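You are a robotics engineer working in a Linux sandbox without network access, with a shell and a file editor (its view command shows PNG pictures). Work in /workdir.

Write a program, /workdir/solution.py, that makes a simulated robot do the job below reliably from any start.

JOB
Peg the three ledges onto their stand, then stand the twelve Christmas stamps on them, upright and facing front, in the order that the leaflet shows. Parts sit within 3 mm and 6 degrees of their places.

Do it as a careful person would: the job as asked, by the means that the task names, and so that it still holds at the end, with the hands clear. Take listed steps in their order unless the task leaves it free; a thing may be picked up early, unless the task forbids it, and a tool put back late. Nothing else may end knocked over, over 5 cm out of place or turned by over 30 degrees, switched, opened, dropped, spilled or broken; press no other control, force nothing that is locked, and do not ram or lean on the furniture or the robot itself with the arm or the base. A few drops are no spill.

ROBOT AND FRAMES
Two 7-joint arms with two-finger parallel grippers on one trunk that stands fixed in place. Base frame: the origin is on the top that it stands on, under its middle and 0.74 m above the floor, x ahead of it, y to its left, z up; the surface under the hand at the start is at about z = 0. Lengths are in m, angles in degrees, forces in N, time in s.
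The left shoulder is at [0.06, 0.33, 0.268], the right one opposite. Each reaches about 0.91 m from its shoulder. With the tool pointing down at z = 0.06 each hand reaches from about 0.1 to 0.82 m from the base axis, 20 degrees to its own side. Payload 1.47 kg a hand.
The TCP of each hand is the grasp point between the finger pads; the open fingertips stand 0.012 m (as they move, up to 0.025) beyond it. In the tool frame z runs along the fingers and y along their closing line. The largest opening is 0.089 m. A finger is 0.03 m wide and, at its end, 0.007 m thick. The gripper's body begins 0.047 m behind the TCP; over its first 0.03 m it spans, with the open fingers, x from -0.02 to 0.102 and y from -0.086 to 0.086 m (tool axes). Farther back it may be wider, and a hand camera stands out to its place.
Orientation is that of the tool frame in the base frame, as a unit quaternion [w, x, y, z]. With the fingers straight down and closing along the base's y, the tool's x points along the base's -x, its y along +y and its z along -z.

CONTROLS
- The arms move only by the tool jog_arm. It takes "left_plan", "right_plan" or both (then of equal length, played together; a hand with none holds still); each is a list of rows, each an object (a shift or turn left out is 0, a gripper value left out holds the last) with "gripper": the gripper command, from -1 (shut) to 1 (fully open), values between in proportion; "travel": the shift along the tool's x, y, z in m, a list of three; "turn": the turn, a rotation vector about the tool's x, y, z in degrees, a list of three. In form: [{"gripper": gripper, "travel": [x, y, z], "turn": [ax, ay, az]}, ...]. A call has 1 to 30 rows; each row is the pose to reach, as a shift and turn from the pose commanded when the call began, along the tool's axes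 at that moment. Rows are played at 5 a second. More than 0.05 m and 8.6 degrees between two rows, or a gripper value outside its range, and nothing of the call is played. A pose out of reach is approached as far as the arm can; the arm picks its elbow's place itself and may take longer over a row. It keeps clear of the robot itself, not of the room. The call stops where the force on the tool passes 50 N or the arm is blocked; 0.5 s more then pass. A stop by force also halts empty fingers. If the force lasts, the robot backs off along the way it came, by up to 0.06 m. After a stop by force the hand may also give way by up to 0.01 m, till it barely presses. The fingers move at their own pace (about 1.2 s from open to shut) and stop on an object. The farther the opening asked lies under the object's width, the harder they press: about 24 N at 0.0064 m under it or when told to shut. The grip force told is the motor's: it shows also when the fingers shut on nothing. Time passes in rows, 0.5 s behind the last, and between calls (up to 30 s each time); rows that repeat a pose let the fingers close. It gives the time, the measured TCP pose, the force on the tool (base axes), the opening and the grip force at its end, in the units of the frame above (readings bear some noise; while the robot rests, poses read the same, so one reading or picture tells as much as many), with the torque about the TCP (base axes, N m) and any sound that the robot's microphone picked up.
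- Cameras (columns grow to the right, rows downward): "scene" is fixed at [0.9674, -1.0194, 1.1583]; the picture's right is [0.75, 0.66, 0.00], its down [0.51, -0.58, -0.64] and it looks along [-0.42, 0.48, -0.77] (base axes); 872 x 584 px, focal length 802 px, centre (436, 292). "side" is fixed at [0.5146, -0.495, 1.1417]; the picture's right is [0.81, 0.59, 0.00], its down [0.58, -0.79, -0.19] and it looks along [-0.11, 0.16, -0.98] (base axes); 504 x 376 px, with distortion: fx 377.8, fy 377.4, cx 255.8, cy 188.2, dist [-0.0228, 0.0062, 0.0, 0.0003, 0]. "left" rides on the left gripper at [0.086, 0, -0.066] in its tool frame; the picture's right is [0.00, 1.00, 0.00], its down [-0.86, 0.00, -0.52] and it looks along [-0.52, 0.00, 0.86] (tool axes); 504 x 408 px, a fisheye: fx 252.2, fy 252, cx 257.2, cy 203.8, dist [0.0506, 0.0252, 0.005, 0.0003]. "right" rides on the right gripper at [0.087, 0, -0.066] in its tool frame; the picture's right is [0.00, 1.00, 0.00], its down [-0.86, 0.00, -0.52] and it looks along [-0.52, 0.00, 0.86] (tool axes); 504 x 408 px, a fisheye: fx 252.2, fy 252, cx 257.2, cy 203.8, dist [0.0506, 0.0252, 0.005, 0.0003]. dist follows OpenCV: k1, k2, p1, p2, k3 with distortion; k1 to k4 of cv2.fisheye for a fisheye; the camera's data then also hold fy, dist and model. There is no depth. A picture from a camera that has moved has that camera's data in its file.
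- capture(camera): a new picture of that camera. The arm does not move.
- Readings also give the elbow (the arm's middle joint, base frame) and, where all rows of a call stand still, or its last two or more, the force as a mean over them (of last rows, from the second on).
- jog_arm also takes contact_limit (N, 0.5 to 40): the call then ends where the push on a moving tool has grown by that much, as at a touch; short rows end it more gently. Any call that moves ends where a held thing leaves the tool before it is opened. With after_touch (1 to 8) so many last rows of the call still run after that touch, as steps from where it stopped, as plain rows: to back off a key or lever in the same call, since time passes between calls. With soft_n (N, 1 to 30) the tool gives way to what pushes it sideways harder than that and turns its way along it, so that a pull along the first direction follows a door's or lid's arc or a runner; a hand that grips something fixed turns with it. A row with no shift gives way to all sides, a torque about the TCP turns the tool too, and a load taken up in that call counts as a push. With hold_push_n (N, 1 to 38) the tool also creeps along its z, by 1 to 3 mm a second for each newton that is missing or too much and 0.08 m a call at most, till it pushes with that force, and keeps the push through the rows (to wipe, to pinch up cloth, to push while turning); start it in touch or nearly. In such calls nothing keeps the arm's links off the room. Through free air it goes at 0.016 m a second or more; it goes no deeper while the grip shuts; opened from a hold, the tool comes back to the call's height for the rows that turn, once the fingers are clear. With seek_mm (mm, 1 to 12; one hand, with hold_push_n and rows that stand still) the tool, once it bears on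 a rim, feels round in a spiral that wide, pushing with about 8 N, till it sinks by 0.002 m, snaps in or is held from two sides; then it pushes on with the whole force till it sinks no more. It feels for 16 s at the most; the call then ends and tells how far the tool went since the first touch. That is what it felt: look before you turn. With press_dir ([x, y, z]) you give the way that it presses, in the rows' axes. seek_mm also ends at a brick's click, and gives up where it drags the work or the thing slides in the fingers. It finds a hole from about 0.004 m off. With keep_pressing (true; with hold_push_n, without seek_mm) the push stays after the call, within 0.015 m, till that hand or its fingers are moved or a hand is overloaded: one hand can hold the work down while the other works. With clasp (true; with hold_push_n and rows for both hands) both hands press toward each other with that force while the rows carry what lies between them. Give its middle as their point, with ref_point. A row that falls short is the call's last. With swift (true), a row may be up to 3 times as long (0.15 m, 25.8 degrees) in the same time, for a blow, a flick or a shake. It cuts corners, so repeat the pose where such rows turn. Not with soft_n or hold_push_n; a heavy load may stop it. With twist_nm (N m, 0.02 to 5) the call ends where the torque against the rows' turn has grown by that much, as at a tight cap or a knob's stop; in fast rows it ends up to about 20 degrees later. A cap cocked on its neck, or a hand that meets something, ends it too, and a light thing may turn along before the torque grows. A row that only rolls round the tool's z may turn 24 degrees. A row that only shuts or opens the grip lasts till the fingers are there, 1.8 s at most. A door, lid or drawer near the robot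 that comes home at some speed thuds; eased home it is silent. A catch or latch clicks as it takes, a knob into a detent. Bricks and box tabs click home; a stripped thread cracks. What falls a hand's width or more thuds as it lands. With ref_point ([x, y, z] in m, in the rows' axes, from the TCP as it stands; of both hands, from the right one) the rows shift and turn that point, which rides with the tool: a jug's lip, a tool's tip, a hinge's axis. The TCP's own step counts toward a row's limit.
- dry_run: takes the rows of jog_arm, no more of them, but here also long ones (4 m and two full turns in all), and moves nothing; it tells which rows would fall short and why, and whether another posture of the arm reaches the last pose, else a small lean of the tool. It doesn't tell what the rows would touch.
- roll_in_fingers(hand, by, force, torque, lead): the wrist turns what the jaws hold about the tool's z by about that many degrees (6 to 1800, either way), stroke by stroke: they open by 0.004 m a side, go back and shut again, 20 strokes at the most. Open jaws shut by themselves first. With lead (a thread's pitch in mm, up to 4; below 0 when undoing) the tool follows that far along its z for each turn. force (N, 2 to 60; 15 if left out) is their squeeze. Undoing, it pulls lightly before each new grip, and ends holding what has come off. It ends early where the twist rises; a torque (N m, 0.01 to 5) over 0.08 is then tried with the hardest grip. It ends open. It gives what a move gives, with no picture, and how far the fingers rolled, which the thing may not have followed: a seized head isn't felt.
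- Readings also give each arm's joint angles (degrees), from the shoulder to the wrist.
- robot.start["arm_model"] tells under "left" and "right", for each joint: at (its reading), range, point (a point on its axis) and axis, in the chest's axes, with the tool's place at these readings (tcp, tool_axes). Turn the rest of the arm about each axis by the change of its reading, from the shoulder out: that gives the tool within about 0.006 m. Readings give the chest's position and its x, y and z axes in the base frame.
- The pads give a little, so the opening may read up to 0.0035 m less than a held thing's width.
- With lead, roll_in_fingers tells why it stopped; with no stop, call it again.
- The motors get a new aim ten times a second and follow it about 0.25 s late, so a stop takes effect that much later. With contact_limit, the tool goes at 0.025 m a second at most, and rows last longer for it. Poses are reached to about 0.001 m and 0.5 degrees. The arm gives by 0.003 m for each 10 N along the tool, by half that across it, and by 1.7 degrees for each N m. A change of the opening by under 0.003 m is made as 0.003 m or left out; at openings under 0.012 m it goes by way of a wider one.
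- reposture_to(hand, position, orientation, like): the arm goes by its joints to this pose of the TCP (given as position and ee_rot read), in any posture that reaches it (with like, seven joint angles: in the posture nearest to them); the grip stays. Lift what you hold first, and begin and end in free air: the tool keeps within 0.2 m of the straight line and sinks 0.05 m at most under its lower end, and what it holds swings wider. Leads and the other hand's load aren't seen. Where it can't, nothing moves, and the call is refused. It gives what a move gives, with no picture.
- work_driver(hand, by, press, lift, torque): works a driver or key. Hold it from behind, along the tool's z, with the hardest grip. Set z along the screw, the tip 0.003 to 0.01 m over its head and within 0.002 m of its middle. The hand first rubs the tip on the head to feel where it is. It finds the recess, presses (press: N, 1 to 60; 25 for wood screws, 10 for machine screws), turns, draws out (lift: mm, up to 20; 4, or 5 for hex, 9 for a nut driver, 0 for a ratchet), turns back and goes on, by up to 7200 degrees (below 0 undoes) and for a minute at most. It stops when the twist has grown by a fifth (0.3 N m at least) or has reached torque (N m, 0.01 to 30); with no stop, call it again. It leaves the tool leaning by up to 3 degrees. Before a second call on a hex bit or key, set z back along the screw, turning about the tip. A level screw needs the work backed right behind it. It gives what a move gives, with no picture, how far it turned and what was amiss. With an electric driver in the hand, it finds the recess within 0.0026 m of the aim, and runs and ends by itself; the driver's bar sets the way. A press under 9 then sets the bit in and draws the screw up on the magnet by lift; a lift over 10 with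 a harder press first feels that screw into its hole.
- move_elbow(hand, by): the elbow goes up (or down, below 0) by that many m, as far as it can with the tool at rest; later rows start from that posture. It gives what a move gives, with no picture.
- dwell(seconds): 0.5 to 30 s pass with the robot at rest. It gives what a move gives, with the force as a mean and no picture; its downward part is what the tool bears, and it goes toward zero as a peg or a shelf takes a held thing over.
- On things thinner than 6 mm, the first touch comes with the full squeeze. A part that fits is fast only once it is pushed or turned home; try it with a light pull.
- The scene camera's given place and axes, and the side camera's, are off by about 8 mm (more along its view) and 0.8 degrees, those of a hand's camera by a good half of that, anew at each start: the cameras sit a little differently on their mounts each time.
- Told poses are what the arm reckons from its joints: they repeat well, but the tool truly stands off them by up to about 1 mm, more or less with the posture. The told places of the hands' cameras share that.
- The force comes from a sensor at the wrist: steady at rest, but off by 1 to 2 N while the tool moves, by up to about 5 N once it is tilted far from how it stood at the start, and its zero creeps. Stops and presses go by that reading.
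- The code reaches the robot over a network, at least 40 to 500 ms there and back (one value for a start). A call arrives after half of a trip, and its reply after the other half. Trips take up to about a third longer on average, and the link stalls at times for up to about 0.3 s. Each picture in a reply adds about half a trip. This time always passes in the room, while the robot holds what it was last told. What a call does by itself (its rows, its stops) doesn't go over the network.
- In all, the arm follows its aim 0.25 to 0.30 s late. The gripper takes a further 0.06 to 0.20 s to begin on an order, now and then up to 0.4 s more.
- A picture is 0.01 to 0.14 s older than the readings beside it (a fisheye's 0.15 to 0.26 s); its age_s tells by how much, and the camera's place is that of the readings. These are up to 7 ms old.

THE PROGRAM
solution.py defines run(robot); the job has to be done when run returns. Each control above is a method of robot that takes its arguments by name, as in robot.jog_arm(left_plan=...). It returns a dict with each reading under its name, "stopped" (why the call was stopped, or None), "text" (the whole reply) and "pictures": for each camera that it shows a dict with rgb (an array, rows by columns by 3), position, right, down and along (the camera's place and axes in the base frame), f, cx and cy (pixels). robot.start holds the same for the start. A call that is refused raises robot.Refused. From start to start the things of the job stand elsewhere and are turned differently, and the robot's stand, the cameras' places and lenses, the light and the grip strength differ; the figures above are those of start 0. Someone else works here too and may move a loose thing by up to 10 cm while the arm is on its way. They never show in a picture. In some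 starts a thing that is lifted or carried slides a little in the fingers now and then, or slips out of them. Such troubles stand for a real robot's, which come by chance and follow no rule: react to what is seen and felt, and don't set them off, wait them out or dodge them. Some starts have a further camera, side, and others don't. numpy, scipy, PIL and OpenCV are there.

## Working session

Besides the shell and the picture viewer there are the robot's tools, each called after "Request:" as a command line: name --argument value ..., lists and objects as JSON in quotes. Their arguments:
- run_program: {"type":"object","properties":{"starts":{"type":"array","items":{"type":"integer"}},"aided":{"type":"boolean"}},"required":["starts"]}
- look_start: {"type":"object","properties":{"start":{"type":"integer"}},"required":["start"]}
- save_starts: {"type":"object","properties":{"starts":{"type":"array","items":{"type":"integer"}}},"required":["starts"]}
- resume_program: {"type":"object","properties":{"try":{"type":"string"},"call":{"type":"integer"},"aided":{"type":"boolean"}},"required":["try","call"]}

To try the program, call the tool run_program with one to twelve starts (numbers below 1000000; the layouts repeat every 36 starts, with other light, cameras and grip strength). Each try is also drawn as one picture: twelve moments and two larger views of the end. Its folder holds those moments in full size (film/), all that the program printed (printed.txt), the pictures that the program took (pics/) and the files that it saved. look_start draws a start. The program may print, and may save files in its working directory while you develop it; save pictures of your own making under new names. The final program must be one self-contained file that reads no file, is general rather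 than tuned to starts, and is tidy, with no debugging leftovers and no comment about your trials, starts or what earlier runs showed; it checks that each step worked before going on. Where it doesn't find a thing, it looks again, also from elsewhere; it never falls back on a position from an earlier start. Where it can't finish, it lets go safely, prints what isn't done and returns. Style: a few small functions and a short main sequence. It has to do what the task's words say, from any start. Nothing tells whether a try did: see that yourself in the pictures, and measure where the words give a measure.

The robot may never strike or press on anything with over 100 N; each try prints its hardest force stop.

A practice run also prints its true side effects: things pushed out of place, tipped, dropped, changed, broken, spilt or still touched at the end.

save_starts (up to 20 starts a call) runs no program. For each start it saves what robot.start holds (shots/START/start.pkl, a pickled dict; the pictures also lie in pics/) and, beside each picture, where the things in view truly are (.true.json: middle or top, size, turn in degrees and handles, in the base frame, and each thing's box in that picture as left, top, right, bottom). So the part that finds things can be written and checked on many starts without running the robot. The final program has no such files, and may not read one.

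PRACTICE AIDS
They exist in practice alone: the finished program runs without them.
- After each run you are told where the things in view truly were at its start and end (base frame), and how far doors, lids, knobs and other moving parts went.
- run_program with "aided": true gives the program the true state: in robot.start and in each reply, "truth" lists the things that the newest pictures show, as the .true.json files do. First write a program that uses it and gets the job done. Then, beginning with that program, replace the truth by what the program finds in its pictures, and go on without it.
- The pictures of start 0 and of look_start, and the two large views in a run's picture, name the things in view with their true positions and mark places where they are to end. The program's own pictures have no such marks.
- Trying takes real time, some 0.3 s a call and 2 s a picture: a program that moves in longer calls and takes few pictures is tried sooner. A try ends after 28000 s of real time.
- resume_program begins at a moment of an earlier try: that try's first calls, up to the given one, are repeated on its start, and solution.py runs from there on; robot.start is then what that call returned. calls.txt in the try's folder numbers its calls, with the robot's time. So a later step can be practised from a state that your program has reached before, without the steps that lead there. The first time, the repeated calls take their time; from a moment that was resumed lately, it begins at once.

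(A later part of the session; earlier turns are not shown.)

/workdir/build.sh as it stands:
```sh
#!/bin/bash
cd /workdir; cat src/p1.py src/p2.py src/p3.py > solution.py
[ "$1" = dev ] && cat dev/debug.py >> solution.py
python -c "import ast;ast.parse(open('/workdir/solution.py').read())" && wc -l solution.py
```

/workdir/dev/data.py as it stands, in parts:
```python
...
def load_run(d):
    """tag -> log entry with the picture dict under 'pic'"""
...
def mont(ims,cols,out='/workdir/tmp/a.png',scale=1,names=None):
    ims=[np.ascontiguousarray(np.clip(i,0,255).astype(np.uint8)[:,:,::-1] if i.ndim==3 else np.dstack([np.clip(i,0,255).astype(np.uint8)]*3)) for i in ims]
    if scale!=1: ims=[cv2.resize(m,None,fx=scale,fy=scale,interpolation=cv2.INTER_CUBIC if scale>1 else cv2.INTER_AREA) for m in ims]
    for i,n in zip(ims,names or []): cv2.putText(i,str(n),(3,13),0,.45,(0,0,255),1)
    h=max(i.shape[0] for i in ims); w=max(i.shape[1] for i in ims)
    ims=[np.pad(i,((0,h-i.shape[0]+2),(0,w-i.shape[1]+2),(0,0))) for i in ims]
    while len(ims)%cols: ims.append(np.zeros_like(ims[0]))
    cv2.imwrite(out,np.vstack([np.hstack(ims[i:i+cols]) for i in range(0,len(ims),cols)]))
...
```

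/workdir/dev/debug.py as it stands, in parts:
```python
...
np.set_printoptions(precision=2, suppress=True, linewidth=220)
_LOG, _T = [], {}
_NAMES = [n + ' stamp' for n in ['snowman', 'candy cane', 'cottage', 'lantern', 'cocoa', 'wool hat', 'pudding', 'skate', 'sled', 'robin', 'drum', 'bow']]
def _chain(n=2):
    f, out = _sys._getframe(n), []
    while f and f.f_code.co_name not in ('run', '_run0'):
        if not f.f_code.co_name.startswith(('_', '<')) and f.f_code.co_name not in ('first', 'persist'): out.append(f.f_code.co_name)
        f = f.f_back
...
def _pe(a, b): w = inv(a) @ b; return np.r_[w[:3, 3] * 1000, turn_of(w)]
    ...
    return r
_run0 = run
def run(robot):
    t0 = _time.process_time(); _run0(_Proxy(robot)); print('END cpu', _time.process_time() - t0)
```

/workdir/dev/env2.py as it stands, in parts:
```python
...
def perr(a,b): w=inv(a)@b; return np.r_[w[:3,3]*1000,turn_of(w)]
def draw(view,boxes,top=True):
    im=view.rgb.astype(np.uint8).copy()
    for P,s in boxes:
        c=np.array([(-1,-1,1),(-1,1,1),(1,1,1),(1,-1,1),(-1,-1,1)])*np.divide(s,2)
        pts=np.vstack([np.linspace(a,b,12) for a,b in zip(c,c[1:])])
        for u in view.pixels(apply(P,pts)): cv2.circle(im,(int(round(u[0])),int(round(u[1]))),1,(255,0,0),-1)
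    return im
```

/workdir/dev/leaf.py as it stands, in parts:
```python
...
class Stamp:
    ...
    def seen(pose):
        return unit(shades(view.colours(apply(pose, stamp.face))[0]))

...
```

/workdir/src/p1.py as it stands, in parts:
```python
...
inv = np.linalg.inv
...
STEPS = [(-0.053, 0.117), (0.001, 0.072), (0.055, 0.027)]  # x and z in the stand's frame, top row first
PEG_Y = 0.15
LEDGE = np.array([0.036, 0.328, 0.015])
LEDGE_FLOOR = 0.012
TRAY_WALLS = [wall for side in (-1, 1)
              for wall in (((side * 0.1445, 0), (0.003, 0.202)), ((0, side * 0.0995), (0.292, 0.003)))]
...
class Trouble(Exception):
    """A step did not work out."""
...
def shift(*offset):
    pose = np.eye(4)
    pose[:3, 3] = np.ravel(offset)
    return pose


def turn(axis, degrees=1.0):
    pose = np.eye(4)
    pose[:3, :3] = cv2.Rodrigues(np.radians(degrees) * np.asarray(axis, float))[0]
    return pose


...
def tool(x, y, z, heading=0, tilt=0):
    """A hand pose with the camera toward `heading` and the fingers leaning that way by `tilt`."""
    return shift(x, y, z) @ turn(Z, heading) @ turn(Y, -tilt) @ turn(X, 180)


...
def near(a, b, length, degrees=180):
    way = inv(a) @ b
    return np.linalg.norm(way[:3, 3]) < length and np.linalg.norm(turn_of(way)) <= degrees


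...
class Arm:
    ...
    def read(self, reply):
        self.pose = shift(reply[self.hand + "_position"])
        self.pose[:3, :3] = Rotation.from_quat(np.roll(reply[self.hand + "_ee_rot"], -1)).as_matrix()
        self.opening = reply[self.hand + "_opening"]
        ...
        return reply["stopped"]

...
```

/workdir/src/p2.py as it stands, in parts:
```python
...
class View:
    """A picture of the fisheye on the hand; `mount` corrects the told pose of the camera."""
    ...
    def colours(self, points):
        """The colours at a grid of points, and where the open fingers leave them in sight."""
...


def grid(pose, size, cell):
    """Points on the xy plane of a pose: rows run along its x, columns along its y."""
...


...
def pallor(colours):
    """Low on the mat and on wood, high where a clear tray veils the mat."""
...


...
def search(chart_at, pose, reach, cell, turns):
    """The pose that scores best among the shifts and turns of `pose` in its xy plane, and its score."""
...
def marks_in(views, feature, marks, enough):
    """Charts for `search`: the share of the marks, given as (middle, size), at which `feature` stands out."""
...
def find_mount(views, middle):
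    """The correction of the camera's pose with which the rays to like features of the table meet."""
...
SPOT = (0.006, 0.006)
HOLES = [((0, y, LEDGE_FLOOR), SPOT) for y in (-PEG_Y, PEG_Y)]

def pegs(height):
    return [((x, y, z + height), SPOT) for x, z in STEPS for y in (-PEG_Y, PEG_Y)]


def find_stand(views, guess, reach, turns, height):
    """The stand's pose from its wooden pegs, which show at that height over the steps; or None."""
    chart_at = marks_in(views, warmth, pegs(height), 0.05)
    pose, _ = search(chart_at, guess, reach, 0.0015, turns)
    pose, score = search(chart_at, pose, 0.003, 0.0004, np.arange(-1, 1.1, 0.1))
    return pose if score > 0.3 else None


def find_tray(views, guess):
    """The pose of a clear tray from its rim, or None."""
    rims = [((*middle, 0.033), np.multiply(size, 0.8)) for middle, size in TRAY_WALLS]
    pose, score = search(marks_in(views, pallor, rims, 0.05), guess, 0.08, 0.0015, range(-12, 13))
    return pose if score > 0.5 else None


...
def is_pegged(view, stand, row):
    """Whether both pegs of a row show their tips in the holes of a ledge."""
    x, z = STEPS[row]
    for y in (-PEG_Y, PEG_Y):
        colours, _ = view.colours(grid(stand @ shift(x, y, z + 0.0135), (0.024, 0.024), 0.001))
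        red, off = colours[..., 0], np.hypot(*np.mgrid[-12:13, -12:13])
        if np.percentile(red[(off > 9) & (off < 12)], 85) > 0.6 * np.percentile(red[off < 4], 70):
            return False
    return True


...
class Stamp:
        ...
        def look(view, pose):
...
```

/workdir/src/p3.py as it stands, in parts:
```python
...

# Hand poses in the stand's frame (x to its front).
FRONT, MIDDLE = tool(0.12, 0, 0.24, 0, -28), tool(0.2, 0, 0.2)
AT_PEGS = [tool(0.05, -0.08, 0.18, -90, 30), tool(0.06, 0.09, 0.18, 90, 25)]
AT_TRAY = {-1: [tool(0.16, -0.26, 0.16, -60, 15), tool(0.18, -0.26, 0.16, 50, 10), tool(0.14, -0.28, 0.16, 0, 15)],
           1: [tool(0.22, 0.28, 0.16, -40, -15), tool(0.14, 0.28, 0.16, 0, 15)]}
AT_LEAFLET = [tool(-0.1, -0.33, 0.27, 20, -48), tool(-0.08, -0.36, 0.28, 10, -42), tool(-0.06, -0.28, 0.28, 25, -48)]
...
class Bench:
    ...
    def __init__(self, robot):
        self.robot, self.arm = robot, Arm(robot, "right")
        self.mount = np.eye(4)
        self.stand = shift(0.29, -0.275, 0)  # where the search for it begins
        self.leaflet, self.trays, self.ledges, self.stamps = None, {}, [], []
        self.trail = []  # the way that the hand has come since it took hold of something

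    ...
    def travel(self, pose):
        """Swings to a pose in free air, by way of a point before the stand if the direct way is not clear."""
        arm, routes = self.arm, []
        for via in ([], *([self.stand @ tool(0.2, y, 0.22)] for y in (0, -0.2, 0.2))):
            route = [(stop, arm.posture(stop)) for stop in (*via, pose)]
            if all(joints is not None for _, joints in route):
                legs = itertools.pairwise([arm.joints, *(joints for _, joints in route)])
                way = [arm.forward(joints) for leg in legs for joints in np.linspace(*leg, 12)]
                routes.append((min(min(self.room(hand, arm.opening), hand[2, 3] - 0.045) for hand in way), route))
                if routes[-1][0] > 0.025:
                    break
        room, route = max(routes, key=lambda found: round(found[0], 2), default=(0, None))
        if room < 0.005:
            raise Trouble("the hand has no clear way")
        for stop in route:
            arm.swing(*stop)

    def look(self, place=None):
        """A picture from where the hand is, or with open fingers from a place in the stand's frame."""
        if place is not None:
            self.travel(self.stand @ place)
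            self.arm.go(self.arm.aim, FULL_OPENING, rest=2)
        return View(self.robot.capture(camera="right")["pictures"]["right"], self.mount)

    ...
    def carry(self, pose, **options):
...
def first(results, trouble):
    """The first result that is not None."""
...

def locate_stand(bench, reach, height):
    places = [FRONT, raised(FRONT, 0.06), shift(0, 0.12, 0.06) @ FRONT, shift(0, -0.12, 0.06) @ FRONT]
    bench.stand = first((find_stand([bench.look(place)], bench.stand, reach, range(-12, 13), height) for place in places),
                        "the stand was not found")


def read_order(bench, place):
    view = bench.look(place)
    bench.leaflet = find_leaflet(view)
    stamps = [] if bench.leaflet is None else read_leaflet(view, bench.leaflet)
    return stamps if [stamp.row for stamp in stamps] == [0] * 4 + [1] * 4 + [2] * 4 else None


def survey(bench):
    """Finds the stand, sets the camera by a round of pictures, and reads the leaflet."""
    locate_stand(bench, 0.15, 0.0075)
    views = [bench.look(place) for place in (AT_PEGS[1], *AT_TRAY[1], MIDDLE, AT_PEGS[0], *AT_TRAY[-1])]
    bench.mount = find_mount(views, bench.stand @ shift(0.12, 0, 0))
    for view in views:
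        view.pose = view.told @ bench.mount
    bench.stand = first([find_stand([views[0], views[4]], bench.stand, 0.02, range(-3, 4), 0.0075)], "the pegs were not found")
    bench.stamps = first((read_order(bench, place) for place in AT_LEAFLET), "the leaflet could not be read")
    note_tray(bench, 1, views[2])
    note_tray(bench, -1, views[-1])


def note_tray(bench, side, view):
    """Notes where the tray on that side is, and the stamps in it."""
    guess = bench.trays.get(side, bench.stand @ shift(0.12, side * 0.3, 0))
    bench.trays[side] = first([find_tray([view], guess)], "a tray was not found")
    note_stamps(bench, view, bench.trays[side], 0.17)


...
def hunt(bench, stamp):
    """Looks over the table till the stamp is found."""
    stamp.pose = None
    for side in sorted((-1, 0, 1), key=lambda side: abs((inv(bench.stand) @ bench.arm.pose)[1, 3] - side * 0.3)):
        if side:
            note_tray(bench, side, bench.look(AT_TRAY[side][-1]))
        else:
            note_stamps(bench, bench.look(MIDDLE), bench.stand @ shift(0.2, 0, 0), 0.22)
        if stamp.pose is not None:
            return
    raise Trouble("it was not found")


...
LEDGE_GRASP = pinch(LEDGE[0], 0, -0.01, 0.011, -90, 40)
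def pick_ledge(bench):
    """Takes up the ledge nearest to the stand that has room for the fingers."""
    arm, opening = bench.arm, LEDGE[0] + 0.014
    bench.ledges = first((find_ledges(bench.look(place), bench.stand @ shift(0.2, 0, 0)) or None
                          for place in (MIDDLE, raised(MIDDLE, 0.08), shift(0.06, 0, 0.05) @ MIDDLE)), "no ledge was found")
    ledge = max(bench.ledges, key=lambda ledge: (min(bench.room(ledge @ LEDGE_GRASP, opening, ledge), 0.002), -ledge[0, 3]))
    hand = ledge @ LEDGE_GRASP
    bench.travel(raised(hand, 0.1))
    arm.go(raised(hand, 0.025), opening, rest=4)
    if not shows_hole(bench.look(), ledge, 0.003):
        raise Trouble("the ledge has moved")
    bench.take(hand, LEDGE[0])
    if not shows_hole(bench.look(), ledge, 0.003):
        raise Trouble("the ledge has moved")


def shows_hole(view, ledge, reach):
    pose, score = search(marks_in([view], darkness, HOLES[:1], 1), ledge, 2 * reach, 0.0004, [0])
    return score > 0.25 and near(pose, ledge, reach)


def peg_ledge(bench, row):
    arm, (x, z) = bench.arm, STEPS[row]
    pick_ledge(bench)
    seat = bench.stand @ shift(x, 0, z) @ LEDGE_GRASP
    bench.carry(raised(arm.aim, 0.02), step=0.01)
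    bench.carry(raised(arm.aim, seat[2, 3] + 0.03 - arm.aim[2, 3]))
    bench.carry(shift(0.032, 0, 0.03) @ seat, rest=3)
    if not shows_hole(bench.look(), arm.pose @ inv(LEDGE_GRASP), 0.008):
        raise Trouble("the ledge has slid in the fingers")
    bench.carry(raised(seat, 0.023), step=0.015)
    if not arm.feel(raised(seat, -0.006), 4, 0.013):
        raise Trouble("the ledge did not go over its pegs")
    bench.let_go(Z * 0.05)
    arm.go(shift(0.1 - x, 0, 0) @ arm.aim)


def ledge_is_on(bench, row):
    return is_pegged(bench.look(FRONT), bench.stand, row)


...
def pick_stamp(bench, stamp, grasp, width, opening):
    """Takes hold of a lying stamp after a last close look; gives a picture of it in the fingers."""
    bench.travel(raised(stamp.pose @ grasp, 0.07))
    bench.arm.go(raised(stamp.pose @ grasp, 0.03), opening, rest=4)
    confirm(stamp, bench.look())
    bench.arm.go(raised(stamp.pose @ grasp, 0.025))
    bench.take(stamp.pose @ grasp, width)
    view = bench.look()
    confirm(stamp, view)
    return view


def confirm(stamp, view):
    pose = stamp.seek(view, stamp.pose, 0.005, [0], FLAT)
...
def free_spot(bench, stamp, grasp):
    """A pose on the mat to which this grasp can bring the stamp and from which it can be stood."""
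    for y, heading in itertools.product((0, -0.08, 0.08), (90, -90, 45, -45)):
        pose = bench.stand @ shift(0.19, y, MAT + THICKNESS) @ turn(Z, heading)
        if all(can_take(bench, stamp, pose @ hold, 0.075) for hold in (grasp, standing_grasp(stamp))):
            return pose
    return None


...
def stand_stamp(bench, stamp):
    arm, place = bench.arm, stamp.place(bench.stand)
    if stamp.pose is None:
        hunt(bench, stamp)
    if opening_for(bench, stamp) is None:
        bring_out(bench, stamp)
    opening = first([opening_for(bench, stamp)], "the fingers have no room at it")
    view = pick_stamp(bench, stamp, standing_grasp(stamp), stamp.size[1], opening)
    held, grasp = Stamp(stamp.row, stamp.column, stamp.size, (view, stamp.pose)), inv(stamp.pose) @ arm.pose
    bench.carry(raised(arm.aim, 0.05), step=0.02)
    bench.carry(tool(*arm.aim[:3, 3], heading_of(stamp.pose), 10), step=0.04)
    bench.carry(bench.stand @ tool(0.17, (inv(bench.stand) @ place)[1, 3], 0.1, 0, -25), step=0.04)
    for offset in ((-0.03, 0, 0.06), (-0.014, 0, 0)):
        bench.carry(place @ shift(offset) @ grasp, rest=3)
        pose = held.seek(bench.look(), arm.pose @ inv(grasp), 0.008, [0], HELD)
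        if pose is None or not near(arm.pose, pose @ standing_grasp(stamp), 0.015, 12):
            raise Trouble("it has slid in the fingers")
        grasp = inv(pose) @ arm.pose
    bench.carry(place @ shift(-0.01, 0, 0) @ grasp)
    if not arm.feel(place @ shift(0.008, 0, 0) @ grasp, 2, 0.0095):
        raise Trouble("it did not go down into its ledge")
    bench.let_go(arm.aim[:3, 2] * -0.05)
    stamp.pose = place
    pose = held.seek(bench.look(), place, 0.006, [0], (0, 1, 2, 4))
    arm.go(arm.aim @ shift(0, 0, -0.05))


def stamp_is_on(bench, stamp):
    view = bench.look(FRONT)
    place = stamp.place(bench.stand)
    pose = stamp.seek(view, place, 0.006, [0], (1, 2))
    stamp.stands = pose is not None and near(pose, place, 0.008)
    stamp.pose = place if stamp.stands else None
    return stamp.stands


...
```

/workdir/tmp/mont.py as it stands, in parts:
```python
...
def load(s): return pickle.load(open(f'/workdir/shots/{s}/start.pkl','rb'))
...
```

View /workdir/tmp/a.png

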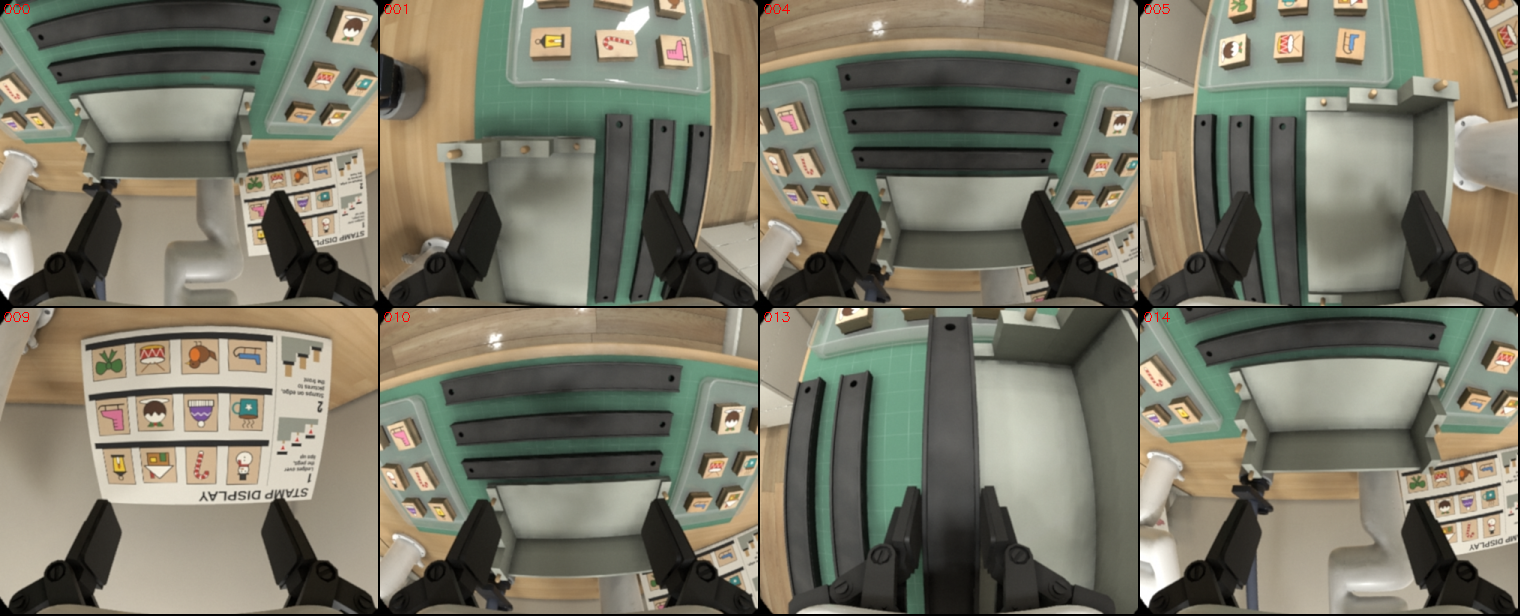

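```bash
cd /workdir && python - <<'EOF'
s=open('src/p2.py').read()
a=s.index('def pegs(height)'); b=s.index('def find_tray')
s=s[:a]+'''def pegs(pegged):
    """The marks of the pegs in the rows that are known to be bare (False) or to bear a ledge (True)."""
    return [((STEPS[row][0], y, STEPS[row][1] + (PEG_TIP if state else 0.0075)), SPOT)
            for row, state in pegged.items() for y in (-PEG_Y, PEG_Y)]


def find_stand(view, guess, pegged):
    """The stand's pose from its wooden pegs, or None."""
    chart_at = marks_in([view], warmth, pegs(pegged), 0.05)
    for reach, turns in ((0.006, range(-1, 2)), (0.15, range(-15, 16))):
        pose, _ = search(chart_at, guess, reach, 0.0015, turns)
        pose, score = search(chart_at, pose, 0.003, 0.0003, np.arange(-1, 1.1, 0.1))
        if score > 0.6:
            return pose
    return None


'''+s[b:]
s=s.replace("z + 0.0135)","z + PEG_TIP)").replace("guess, 0.08, 0.0015, range(-12, 13))","guess, 0.11, 0.0015, range(-12, 13))")
open('src/p2.py','w').write(s)
s=open('src/p1.py').read()
s=s.replace("PEG_Y = 0.15\n","PEG_Y, PEG_TIP = 0.15, 0.0135\n")
open('src/p1.py','w').write(s)
s=open('src/p3.py').read()
s=s.replace('''# Hand poses in the stand's frame (x to its front).
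FRONT, MIDDLE = tool(0.12, 0, 0.24, 0, -28), tool(0.2, 0, 0.2)
AT_PEGS = [tool(0.05, -0.08, 0.18, -90, 30), tool(0.06, 0.09, 0.18, 90, 25)]
''','''# Hand poses to look from, in the frame of the stand (x to its front) as it was first seen.
FRONT, MIDDLE = tool(0.12, 0, 0.24, 0, -28), tool(0.2, 0, 0.2)
ACROSS = {-1: tool(0.05, -0.08, 0.18, -90, 30), 1: tool(0.06, 0.09, 0.18, 90, 25)}
''')
s=s.replace('''        self.stand = shift(0.29, -0.275, 0)  # where the search for it begins
''','''        self.table = self.stand = shift(0.29, -0.275, 0)  # where the search for the stand begins
        self.pegged = dict.fromkeys(range(3), False)
''')
s=s.replace("[self.stand @ tool(0.2, y, 0.22)]","[self.table @ tool(0.2, y, 0.22)]")
s=s.replace('''from a place in the stand's frame."""
        if place is not None:
            self.travel(self.stand @ place)''','''from a place over the table."""
        if place is not None:
            self.travel(self.table @ place)''')
a=s.index('def locate_stand'); b=s.index('def read_order')
s=s[:a]+'''def locate_stand(bench):
    """Notes where the stand is now, and gives the picture that shows it."""
    for offset in ((0, 0, 0), (0, 0, 0.06), (0, 0.12, 0.06), (0, -0.12, 0.06)):
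        view = bench.look(inv(bench.table) @ bench.stand @ shift(offset) @ FRONT)
        stand = find_stand(view, bench.stand, bench.pegged)
        if stand is not None:
            bench.stand = stand
            return view
    raise Trouble("the stand was not found")


'''+s[b:]
a=s.index('    locate_stand(bench, 0.15'); b=s.index('def note_tray')
s=s[:a]+'''    locate_stand(bench)
    bench.table = bench.stand
    views = {side: [bench.look(place) for place in (ACROSS[side], *AT_TRAY[side])] for side in (1, -1)}
    bench.mount = find_mount(views[1] + views[-1], bench.table @ shift(0.12, 0, 0))
    bench.stamps = first((read_order(bench, place) for place in AT_LEAFLET), "the leaflet could not be read")
    for side, (*_, view) in views.items():
        view.pose = view.told @ bench.mount
        note_tray(bench, side, view)
    locate_stand(bench)


'''+s[b:]
s=s.replace("bench.stand @ shift(0.12, side * 0.3, 0)","bench.table @ shift(0.12, side * 0.3, 0)")
s=s.replace("(inv(bench.stand) @ bench.arm.pose)[1, 3] - side","(inv(bench.table) @ bench.arm.pose)[1, 3] - side")
s=s.replace("bench.stand @ shift(0.2, 0, 0)","bench.table @ shift(0.2, 0, 0)")
s=s.replace("pose = bench.stand @ shift(0.19, y,","pose = bench.table @ shift(0.2, y,")
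s=s.replace('''    if not shows_hole(bench.look(), arm.pose @ inv(LEDGE_GRASP), 0.008):
        raise Trouble("the ledge has slid in the fingers")
''','''    view = bench.look()
    if not shows(view, darkness, HOLES[0], 1, arm.pose @ inv(LEDGE_GRASP), 0.008):
        raise Trouble("the ledge has slid in the fingers")
    if not shows(view, warmth, pegs({row: False})[0], 0.1, bench.stand, 0.003):
        raise Trouble("the stand has moved")
''')
s=s.replace("shows_hole(bench.look(), ledge, 0.003)","shows(bench.look(), darkness, HOLES[0], 1, ledge, 0.003)")
a=s.index('def shows_hole'); b=s.index('def peg_ledge')
s=s[:a]+'''def shows(view, feature, mark, enough, pose, reach):
    """Whether a mark of the thing at that pose is within reach of its place."""
    found, score = search(marks_in([view], feature, [mark], enough), pose, 2 * reach, 0.0004, [0])
    return score > 0.25 and near(found, pose, reach)


'''+s[b:]
s=s.replace('''    return is_pegged(bench.look(FRONT), bench.stand, row)
''','''    del bench.pegged[row]
    bench.pegged[row] = is_pegged(locate_stand(bench), bench.stand, row)
    return bench.pegged[row]
''')
s=s.replace('''    view = bench.look(FRONT)
    place = stamp.place''','''    view = locate_stand(bench)
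    place = stamp.place''')
s=s.replace("bench.carry(shift(0.032, 0, 0.03) @ seat, rest=3)","bench.carry(shift(0.036, 0, 0.03) @ seat, rest=3)")
s=s.replace('''    for offset in ((-0.03, 0, 0.06), (-0.014, 0, 0)):
        bench.carry(place @ shift(offset) @ grasp, rest=3)''','''    for offset, guard in (((-0.03, 0, 0.06), {}), ((-0.014, 0, 0), {"contact_limit": 6})):
        bench.carry(place @ shift(offset) @ grasp, rest=2, **guard)''')
open('src/p3.py','w').write(s)
s=open('dev/debug.py').read()
s=s.replace("_run0 = run\n","""_fs0 = find_stand
def find_stand(*a):
    p = _fs0(*a); t = _T.get('ledge stand')
    if p is not None and t: print('    STAND err', _pe(shift(*t[0]['centre'][:2], 0) @ turn(Z, t[0]['yaw'] - 90), p)[[0, 1, 5]])
    return p
_run0 = run
""")
open('dev/debug.py','w').write(s)
EOF
./build.sh dev
```

```text
869 solution.py
```

Request:
run_program --starts '[34]' --aided true

```text
start 34: the program crashed; ended at 42 s after 28 calls; force stops 0; side effects: none; picture: runs/011_start34/film.png
truly, at the start (base frame, m): ledge stand middle [0.236, -0.218, 0.07], turned 90.0 degrees; stamp ledge middle [0.497, -0.221, 0.015], turned 90.0 degrees; stamp ledge middle [0.431, -0.217, 0.015], turned 90.0 degrees; stamp ledge middle [0.365, -0.213, 0.015], turned 90.0 degrees; sled stamp middle [0.272, -0.479, 0.023], turned 85.0 degrees; robin stamp middle [0.446, 0.131, 0.023], turned 91.0 degrees; drum stamp middle [0.359, -0.479, 0.023], turned 91.0 degrees; bow stamp middle [0.447, -0.565, 0.023], turned 96.0 degrees; cocoa stamp middle [0.36, -0.565, 0.023], turned 91.0 degrees; wool hat stamp middle [0.272, 0.131, 0.023], turned 92.0 degrees; pudding stamp middle [0.446, -0.479, 0.023], turned 96.0 degrees; skate stamp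 middle [0.446, 0.045, 0.023], turned 95.0 degrees; snowman stamp middle [0.359, 0.131, 0.023], turned 84.0 degrees; candy cane stamp middle [0.359, 0.045, 0.023], turned 96.0 degrees; cottage stamp middle [0.273, -0.565, 0.023], turned 92.0 degrees; lantern stamp middle [0.272, 0.045, 0.023], turned 90.0 degrees
truly, at the end (base frame, m): ledge stand middle [0.236, -0.218, 0.07], turned 90.0 degrees; stamp ledge middle [0.497, -0.221, 0.015], turned 90.0 degrees; stamp ledge middle [0.431, -0.217, 0.015], turned 90.0 degrees; stamp ledge middle [0.365, -0.213, 0.015], turned 90.0 degrees; sled stamp middle [0.272, -0.479, 0.023], turned 85.0 degrees; robin stamp middle [0.446, 0.131, 0.023], turned 91.0 degrees; drum stamp middle [0.359, -0.479, 0.023], turned 91.0 degrees; bow stamp middle [0.447, -0.565, 0.023], turned 96.0 degrees; cocoa stamp middle [0.36, -0.565, 0.023], turned 91.0 degrees; wool hat stamp middle [0.272, 0.131, 0.023], turned 92.0 degrees; pudding stamp middle [0.446, -0.479, 0.023], turned 96.0 degrees; skate stamp middle [0.446, 0.045, 0.023], turned 95.0 degrees; snowman stamp middle [0.359, 0.131, 0.023], turned 84.0 degrees; candy cane stamp middle [0.359, 0.045, 0.023], turned 96.0 degrees; cottage stamp middle [0.273, -0.565, 0.023], turned 92.0 degrees; lantern stamp middle [0.272, 0.045, 0.023], turned 90.0 degrees
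  48 -84]  
  (21 t=34 jog_ survey/look/go) [ 429.1 -471.5  160. ] F[-0.1, -0.2, -0.1] o=0.0889 q[-22 -11  -3 141  12  48 -84]  
  [pic 006 call 22] survey/look
  (23 t=36 repo survey/look/travel/swing) [ 389.1 -492.8  159.9] F[0.2, -0.2, 0.2] o=0.0889 q[-28 -23  -1 156  12  35 -39]  
  (24 t=37 jog_ survey/look/go) [ 389.2 -492.8  159.9] F[0.2, -0.2, 0.3] o=0.0889 q[-28 -23  -1 156  12  35 -40]  
  [pic 007 call 25] survey/look
  (26 t=41 repo survey/read_order/look/travel/swing) [ 150.2 -546.5  269.7] F[0.1, -0.5, 0.0] o=0.0889 q[-28 -31  -1 146 -35  99 -45]  
  (27 t=42 jog_ survey/read_order/look/go) [ 150.2 -546.5  269.6] F[0.1, -0.4, 0.1] o=0.0889 q[-28 -31  -1 146 -35  99 -44]  
  [pic 008 call 28] survey/read_order/look
    search find_tray [ 0. -0. -1.] score 0.52
    seek stamp 1 of row 1 like 0.98 [ 0.97 43.47  0.    0.    0.   -6.9 ] err [ 1.13 -0.35  0.    0.    0.   -0.9 ]
    seek stamp 2 of row 1 like 0.97 [  1.31 -42.29   0.     0.     0.     5.78] err [ 1.4  -0.38  0.    0.    0.   -0.22]
    seek stamp 4 of row 1 like 0.99 [-85.3  -42.33   0.     0.     0.    -0.05] err [ 1.82 -0.27  0.    0.    0.   -0.05]
    seek stamp 2 of row 2 like 0.98 [-85.19  43.3    0.     0.     0.     2.22] err [ 1.91 -0.7   0.    0.    0.    0.22]
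    seek stamp 4 of row 2 like 0.98 [ 88.14 -42.2    0.     0.     0.     4.54] err [ 1.25 -0.24  0.    0.    0.   -0.46]
    seek stamp 2 of row 3 like 0.99 [88.36 43.65  0.    0.    0.    0.69] err [ 1.47 -0.31  0.    0.    0.   -0.31]
    search find_tray [-10.68 -10.32  -1.  ] score 0.50
Traceback (most recent call last):
  File "solution.py", line 869, in run
    t0 = _time.process_time(); _run0(_Proxy(robot)); print('END cpu', _time.process_time() - t0)
                               ~~~~~^^^^^^^^^^^^^^^
  File "solution.py", line 797, in run
    survey(bench)
    ~~~~~~^^^^^^^
  File "solution.py", line 590, in survey
    note_tray(bench, side, view)
    ~~~~~~~~~^^^^^^^^^^^^^^^^^^^
  File "solution.py", line 597, in note_tray
    bench.trays[side] = first([find_tray([view], guess)], "a tray was not found")
                        ~~~~~^^^^^^^^^^^^^^^^^^^^^^^^^^^^^^^^^^^^^^^^^^^^^^^^^^^^
  File "solution.py", line 560, in first
    raise Trouble(trouble)
<run_path>.Trouble: a tray was not found
```

```bash
cd /workdir && python - <<'EOF'
s=open('src/p2.py').read()
s=s.replace("return pose if score > 0.5 else None","return pose if score > 0.3 else None")
open('src/p2.py','w').write(s)
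s=open('dev/debug.py').read()
s=s.replace("_LOG, _T = [], {}\n","""_LOG, _T = [], {}
_print0, _F = print, open('dbg.txt', 'w')
def print(*a):
    _print0(*a, file=_F, flush=True)
    if not str(a[0]).startswith('  '): _print0('[pic %d]' % len(_LOG), *a)
""")
open('dev/debug.py','w').write(s)
EOF
./build.sh dev
```

```text
873 solution.py
```

Request:
run_program --starts '[34]' --aided true

```text
start 34: the program ran to its end; ended at 397 s after 248 calls; force stops 0; side effects: none; picture: runs/012_start34/film.png
truly, at the start (base frame, m): ledge stand middle [0.236, -0.218, 0.07], turned 90.0 degrees; stamp ledge middle [0.497, -0.221, 0.015], turned 90.0 degrees; stamp ledge middle [0.431, -0.217, 0.015], turned 90.0 degrees; stamp ledge middle [0.365, -0.213, 0.015], turned 90.0 degrees; sled stamp middle [0.272, -0.479, 0.023], turned 85.0 degrees; robin stamp middle [0.446, 0.131, 0.023], turned 91.0 degrees; drum stamp middle [0.359, -0.479, 0.023], turned 91.0 degrees; bow stamp middle [0.447, -0.565, 0.023], turned 96.0 degrees; cocoa stamp middle [0.36, -0.565, 0.023], turned 91.0 degrees; wool hat stamp middle [0.272, 0.131, 0.023], turned 92.0 degrees; pudding stamp middle [0.446, -0.479, 0.023], turned 96.0 degrees; skate stamp middle [0.446, 0.045, 0.023], turned 95.0 degrees; snowman stamp middle [0.359, 0.131, 0.023], turned 84.0 degrees; candy cane stamp middle [0.359, 0.045, 0.023], turned 96.0 degrees; cottage stamp middle [0.273, -0.565, 0.023], turned 92.0 degrees; lantern stamp middle [0.272, 0.045, 0.023], turned 90.0 degrees
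truly, at the end (base frame, m): ledge stand middle [0.236, -0.218, 0.07], turned 90.0 degrees; stamp ledge middle [0.237, -0.218, 0.08], turned 90.0 degrees; stamp ledge middle [0.292, -0.218, 0.035], turned 90.0 degrees; stamp ledge middle [0.355, -0.189, 0.015], turned 90.0 degrees; sled stamp middle [0.272, -0.479, 0.023], turned 85.0 degrees; robin stamp middle [0.446, 0.131, 0.023], turned 91.0 degrees; drum stamp middle [0.359, -0.479, 0.023], turned 91.0 degrees; bow stamp middle [0.447, -0.565, 0.023], turned 96.0 degrees; cocoa stamp middle [0.36, -0.565, 0.023], turned 91.0 degrees; wool hat stamp middle [0.272, 0.131, 0.023], turned 92.0 degrees; pudding stamp middle [0.446, -0.479, 0.023], turned 96.0 degrees; skate stamp middle [0.446, 0.045, 0.023], turned 95.0 degrees; snowman stamp middle [0.359, 0.131, 0.023], turned 84.0 degrees; candy cane stamp middle [0.359, 0.045, 0.023], turned 96.0 degrees; cottage stamp middle [0.273, -0.565, 0.023], turned 92.0 degrees; lantern stamp middle [0.272, 0.045, 0.023], turned 90.0 degrees
[pic 12] peg_ledge 2: the ledge has moved
[pic 17] peg_ledge 2: the stand has moved
[pic 22] peg_ledge 2: the ledge did not go over its pegs
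[pic 27] peg_ledge 2: the stand has moved
[pic 42] peg_ledge 1: the ledge did not go over its pegs
[pic 47] peg_ledge 1: the stand has moved
[pic 52] peg_ledge 1: the stand has moved
[pic 57] peg_ledge 1: the stand has moved
[pic 58] Not done: ledge 2
[pic 58] END cpu 19.359287129
```

```bash
cd /workdir && grep -v "^  (" runs/012_start34/dbg.txt | grep -v -e seek -e find_ledges | cut -c1-150 | sed -n 12,150p; python dev/data.py runs/012_start34 3 1 009 011 016 031 032 037 042 046 057
```

```text
  [pic 006 call 22] survey/look
  [pic 007 call 25] survey/look
  [pic 008 call 28] survey/read_order/look
    search find_tray [-26.88 -79.04  -1.  ] score 0.37
    search find_tray [-25.41  80.57   1.  ] score 0.36
  [pic 009 call 31] survey/locate_stand/look
    search find_stand [-4.5 -1.5 -0. ] score 0.81
    search find_stand [-1.21 -0.59 -0.5 ] score 0.83
    STAND err [ 0.89 -0.87 -0.7 ]
  [pic 010 call 34] peg_ledge/pick_ledge/look
  [pic 011 call 37] peg_ledge/pick_ledge/look
    search shows [ 6.  -1.6  0. ] score 0.00
peg_ledge 2: the ledge has moved
  [pic 012 call 42] ledge_is_on/locate_stand/look
    search find_stand [1.45 3.03 1.  ] score 0.79
    search find_stand [-0.  -0.9 -0.3] score 0.81
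    STAND err [ 2.37  1.24 -0.  ]
  [pic 013 call 45] peg_ledge/pick_ledge/look
  [pic 014 call 48] peg_ledge/pick_ledge/look
    search shows [-0.4  1.2  0. ] score 0.80
  [pic 015 call 51] peg_ledge/pick_ledge/look
    search shows [0.4 1.2 0. ] score 0.78
  [pic 016 call 55] peg_ledge/look
    search shows [0.4 2.  0. ] score 0.78
    search shows [-2.  -3.6  0. ] score 0.86
peg_ledge 2: the stand has moved
  [pic 017 call 64] ledge_is_on/locate_stand/look
    search find_stand [0. 0. 0.] score 0.78
    search find_stand [-0.6 -0.9 -0.1] score 0.80
    STAND err [ 1.77  0.34 -0.1 ]
  [pic 018 call 67] peg_ledge/pick_ledge/look
  [pic 019 call 70] peg_ledge/pick_ledge/look
    search shows [-0.4  0.8  0. ] score 0.79
  [pic 020 call 73] peg_ledge/pick_ledge/look
    search shows [-0.   1.2  0. ] score 0.80
  [pic 021 call 77] peg_ledge/look
    search shows [-0.4  1.2 -0. ] score 0.79
    search shows [-1.2 -2.4  0. ] score 0.86
peg_ledge 2: the ledge did not go over its pegs
  [pic 022 call 90] ledge_is_on/locate_stand/look
    search find_stand [ 1.5 -0.   0. ] score 0.79
    search find_stand [-0.6  0.3  0. ] score 0.80
    STAND err [ 2.67  0.64 -0.1 ]
  [pic 023 call 93] peg_ledge/pick_ledge/look
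  [pic 024 call 96] peg_ledge/pick_ledge/look
    search shows [-0.4  1.2 -0. ] score 0.79
  [pic 025 call 99] peg_ledge/pick_ledge/look
    search shows [-0.4  1.6 -0. ] score 0.79
  [pic 026 call 103] peg_ledge/look
    search shows [ 0.   1.6 -0. ] score 0.78
    search shows [-2.  -2.4  0. ] score 0.87
peg_ledge 2: the stand has moved
  [pic 027 call 112] ledge_is_on/locate_stand/look
    search find_stand [-0.  0.  0.] score 0.78
    search find_stand [-1.2 -0.6  0.1] score 0.80
    STAND err [ 1.47  0.04 -0.  ]
  [pic 028 call 115] peg_ledge/pick_ledge/look
  [pic 029 call 118] peg_ledge/pick_ledge/look
    search shows [-0.4  0.8  0. ] score 0.78
  [pic 030 call 121] peg_ledge/pick_ledge/look
    search shows [0.4 1.6 0. ] score 0.79
  [pic 031 call 125] peg_ledge/look
    search shows [ 0.4  2.4 -0. ] score 0.75
    search shows [-1.2 -2.   0. ] score 0.87
  [pic 032 call 134] ledge_is_on/locate_stand/look
    search find_stand [1.5 0.  0. ] score 0.79
    search find_stand [-0.9  0.  -0.2] score 0.81
    STAND err [ 2.07  0.04 -0.2 ]
  [pic 033 call 137] peg_ledge/pick_ledge/look
  [pic 034 call 140] peg_ledge/pick_ledge/look
    search shows [-0.4  0.8  0. ] score 0.80
  [pic 035 call 143] peg_ledge/pick_ledge/look
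    search shows [-0.4  1.6  0. ] score 0.80
  [pic 036 call 147] peg_ledge/look
    search shows [-0.   1.2  0. ] score 0.78
    search shows [-1.2 -1.2 -0. ] score 0.81
  [pic 037 call 156] ledge_is_on/locate_stand/look
    search find_stand [ 0.  0. -0.] score 0.82
    search find_stand [-0.   0.3  0.1] score 0.83
    STAND err [ 2.07  0.34 -0.1 ]
  [pic 038 call 159] peg_ledge/pick_ledge/look
  [pic 039 call 162] peg_ledge/pick_ledge/look
    search shows [-1.2  1.6  0. ] score 0.79
  [pic 040 call 165] peg_ledge/pick_ledge/look
    search shows [1.2 1.6 0. ] score 0.80
  [pic 041 call 169] peg_ledge/look
    search shows [ 1.6  2.  -0. ] score 0.77
    search shows [-1.2 -2.4  0. ] score 0.79
peg_ledge 1: the ledge did not go over its pegs
  [pic 042 call 182] ledge_is_on/locate_stand/look
    search find_stand [0. 0. 0.] score 0.83
    search find_stand [ 0.3  0.3 -0.1] score 0.84
    STAND err [ 2.37  0.64 -0.2 ]
  [pic 043 call 185] peg_ledge/pick_ledge/look
  [pic 044 call 188] peg_ledge/pick_ledge/look
    search shows [-1.6  1.6 -0. ] score 0.79
  [pic 045 call 191] peg_ledge/pick_ledge/look
    search shows [ 0.  2. -0.] score 0.79
  [pic 046 call 195] peg_ledge/look
    search shows [ 0.8  1.6 -0. ] score 0.78
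    search shows [-1.2 -2.8 -0. ] score 0.78
peg_ledge 1: the stand has moved
  [pic 047 call 204] ledge_is_on/locate_stand/look
    search find_stand [-0.  0. -0.] score 0.82
    search find_stand [0.3 0.  0.2] score 0.84
    STAND err [ 2.67  0.64 -0.  ]
  [pic 048 call 207] peg_ledge/pick_ledge/look
  [pic 049 call 210] peg_ledge/pick_ledge/look
    search shows [-1.6  1.2 -0. ] score 0.80
  [pic 050 call 213] peg_ledge/pick_ledge/look
    search shows [ 0.4  1.6 -0. ] score 0.81
  [pic 051 call 217] peg_ledge/look
    search shows [0.4 1.2 0. ] score 0.78
    search shows [-2.4 -2.8  0. ] score 0.79
peg_ledge 1: the stand has moved
  [pic 052 call 226] ledge_is_on/locate_stand/look
    search find_stand [0. 0. 0.] score 0.81
    search find_stand [ 0.3 -0.3 -0.2] score 0.82
    STAND err [ 2.97  0.34 -0.2 ]
  [pic 053 call 229] peg_ledge/pick_ledge/look
  [pic 054 call 232] peg_ledge/pick_ledge/look
    search shows [-1.6  1.2  0. ] score 0.79
  [pic 055 call 235] peg_ledge/pick_ledge/look
    search shows [0.4 1.6 0. ] score 0.80
  [pic 056 call 239] peg_ledge/look
    search shows [0. 2. 0.] score 0.76
    search shows [-2.4 -2.4 -0. ] score 0.78
peg_ledge 1: the stand has moved
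  [pic 057 call 248] ledge_is_on/locate_stand/look
    search find_stand [-1.5  0.  -0. ] score 0.83
    search find_stand [0.6 0.  0.1] score 0.85
    STAND err [ 2.07  0.35 -0.1 ]
Not done: ledge 2
END cpu 19.359287129
```

View /workdir/tmp/a.png

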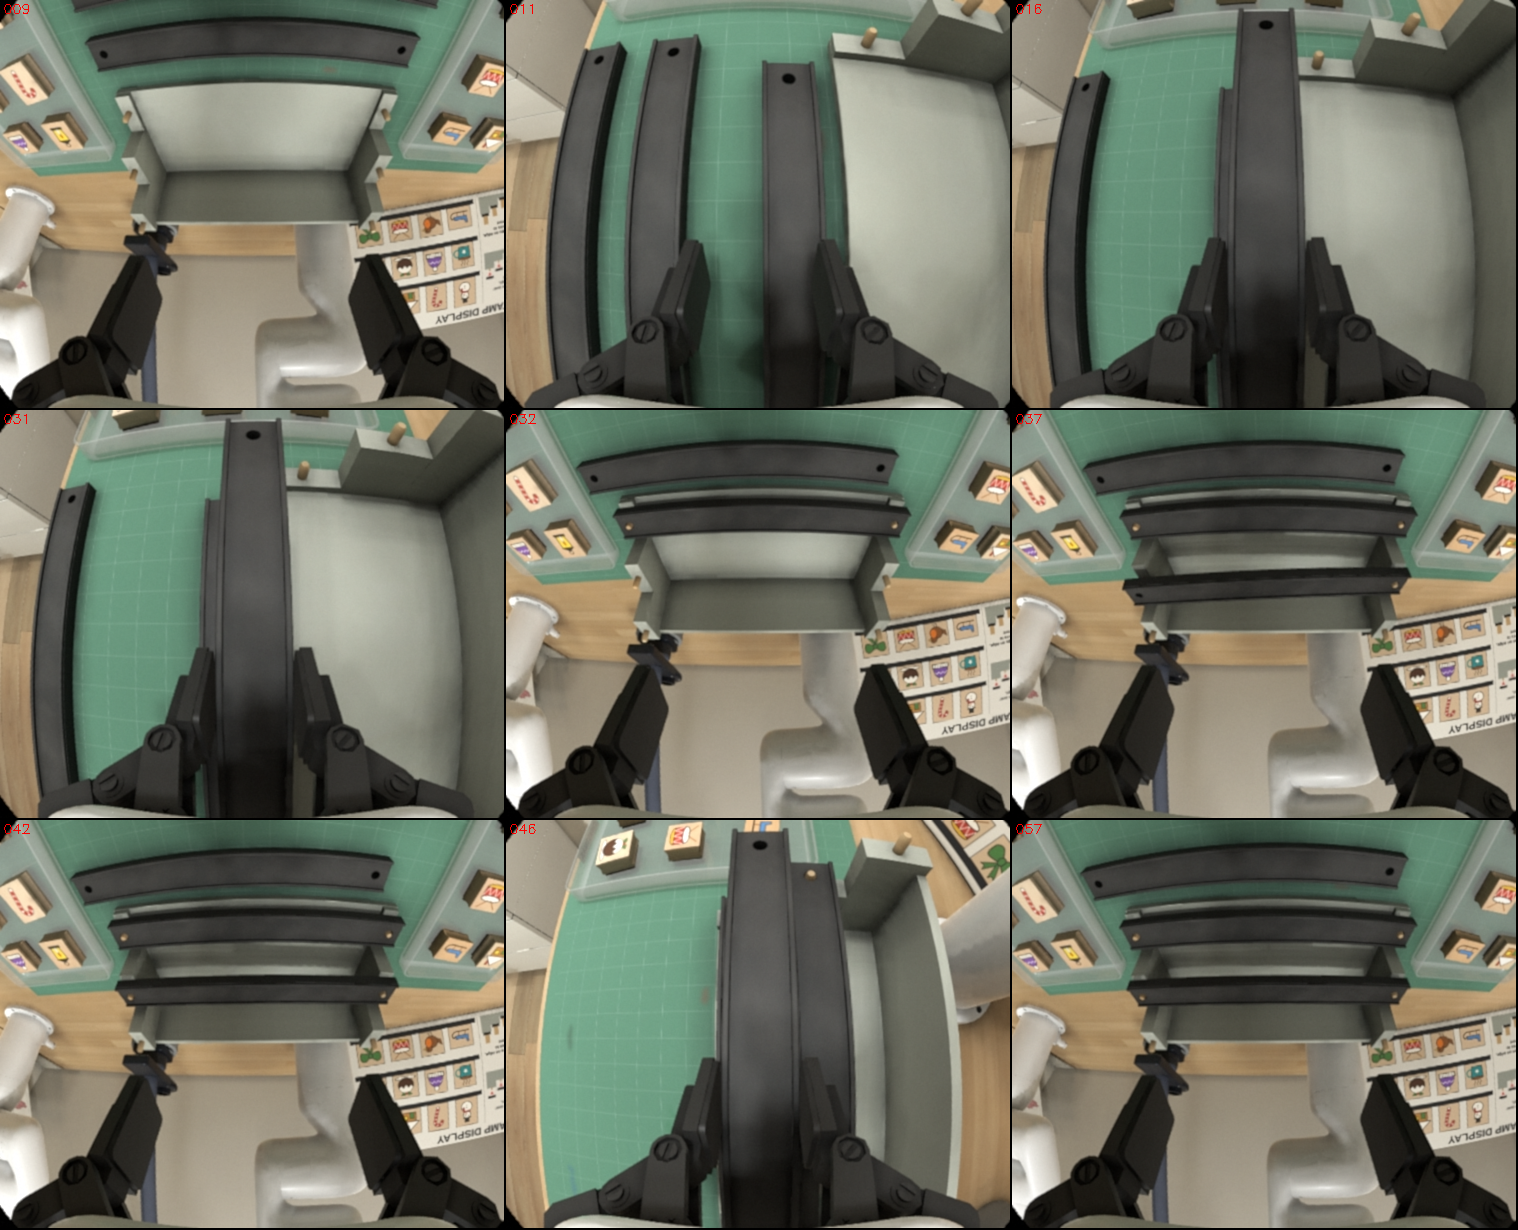

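```bash
cd /workdir && cat >> dev/env2.py <<'EOF'
def run2(d):
    d=glob.glob('/workdir/runs/'+d+'*')[0]; D=load_run(d); M=np.array(list(D.values())[-1]['mount'])
    for e in D.values():
        e['view']=View(e['pic'],M); e['stand']=np.array(e['stand']); e['M']=M
        st=[t for t in e['truth'] or [] if t['name']=='ledge stand']
        if st: e['S']=shift(*st[0]['centre'][:2],0)@turn(Z,st[0]['yaw']-90)
    return list(D.values())
EOF
cat > tmp/t12.py <<'EOF'
exec(open('/workdir/dev/env2.py').read())
print(perr(np.eye(4),np.load('tmp/mount_009_start34.npy')))
for d in ('010','011','012'):
    D=run2(d); print(d,perr(np.eye(4),D[0]['M']))
D=run2('012'); S=D[0]['S']
ims=[]
for i,side in ((3,1),(7,-1)):
    p=find_tray([D[i]['view']],S@shift(0.12,side*0.3,0)); print(perr(S,p))
    c,seen=D[i]['view'].colours(grid(S@shift(0.12,side*0.3,0.033),(0.45,0.4),0.001)); ims+=[c,(pallor(c)-0.4)*500*seen]
    ims.append(draw(D[i]['view'],[(p@shift(*m,0),(*s,0.066)) for m,s in TRAY_WALLS]))
mont(ims,3)
EOF
python tmp/t12.py
```

```text
[ 1.94 -1.33  5.71 -0.68 -0.13  0.48]
010 [ 2.1  -1.27  5.94 -0.65 -0.15  0.48]
011 [ 2.29 -1.22  6.62 -0.6  -0.18  0.44]
012 [ 1.7  -1.13  7.55 -0.54 -0.09  0.42]
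[100.61 306.34   0.     0.     0.    -1.  ]
[ 100.58 -304.84    0.      0.      0.      1.  ]
```

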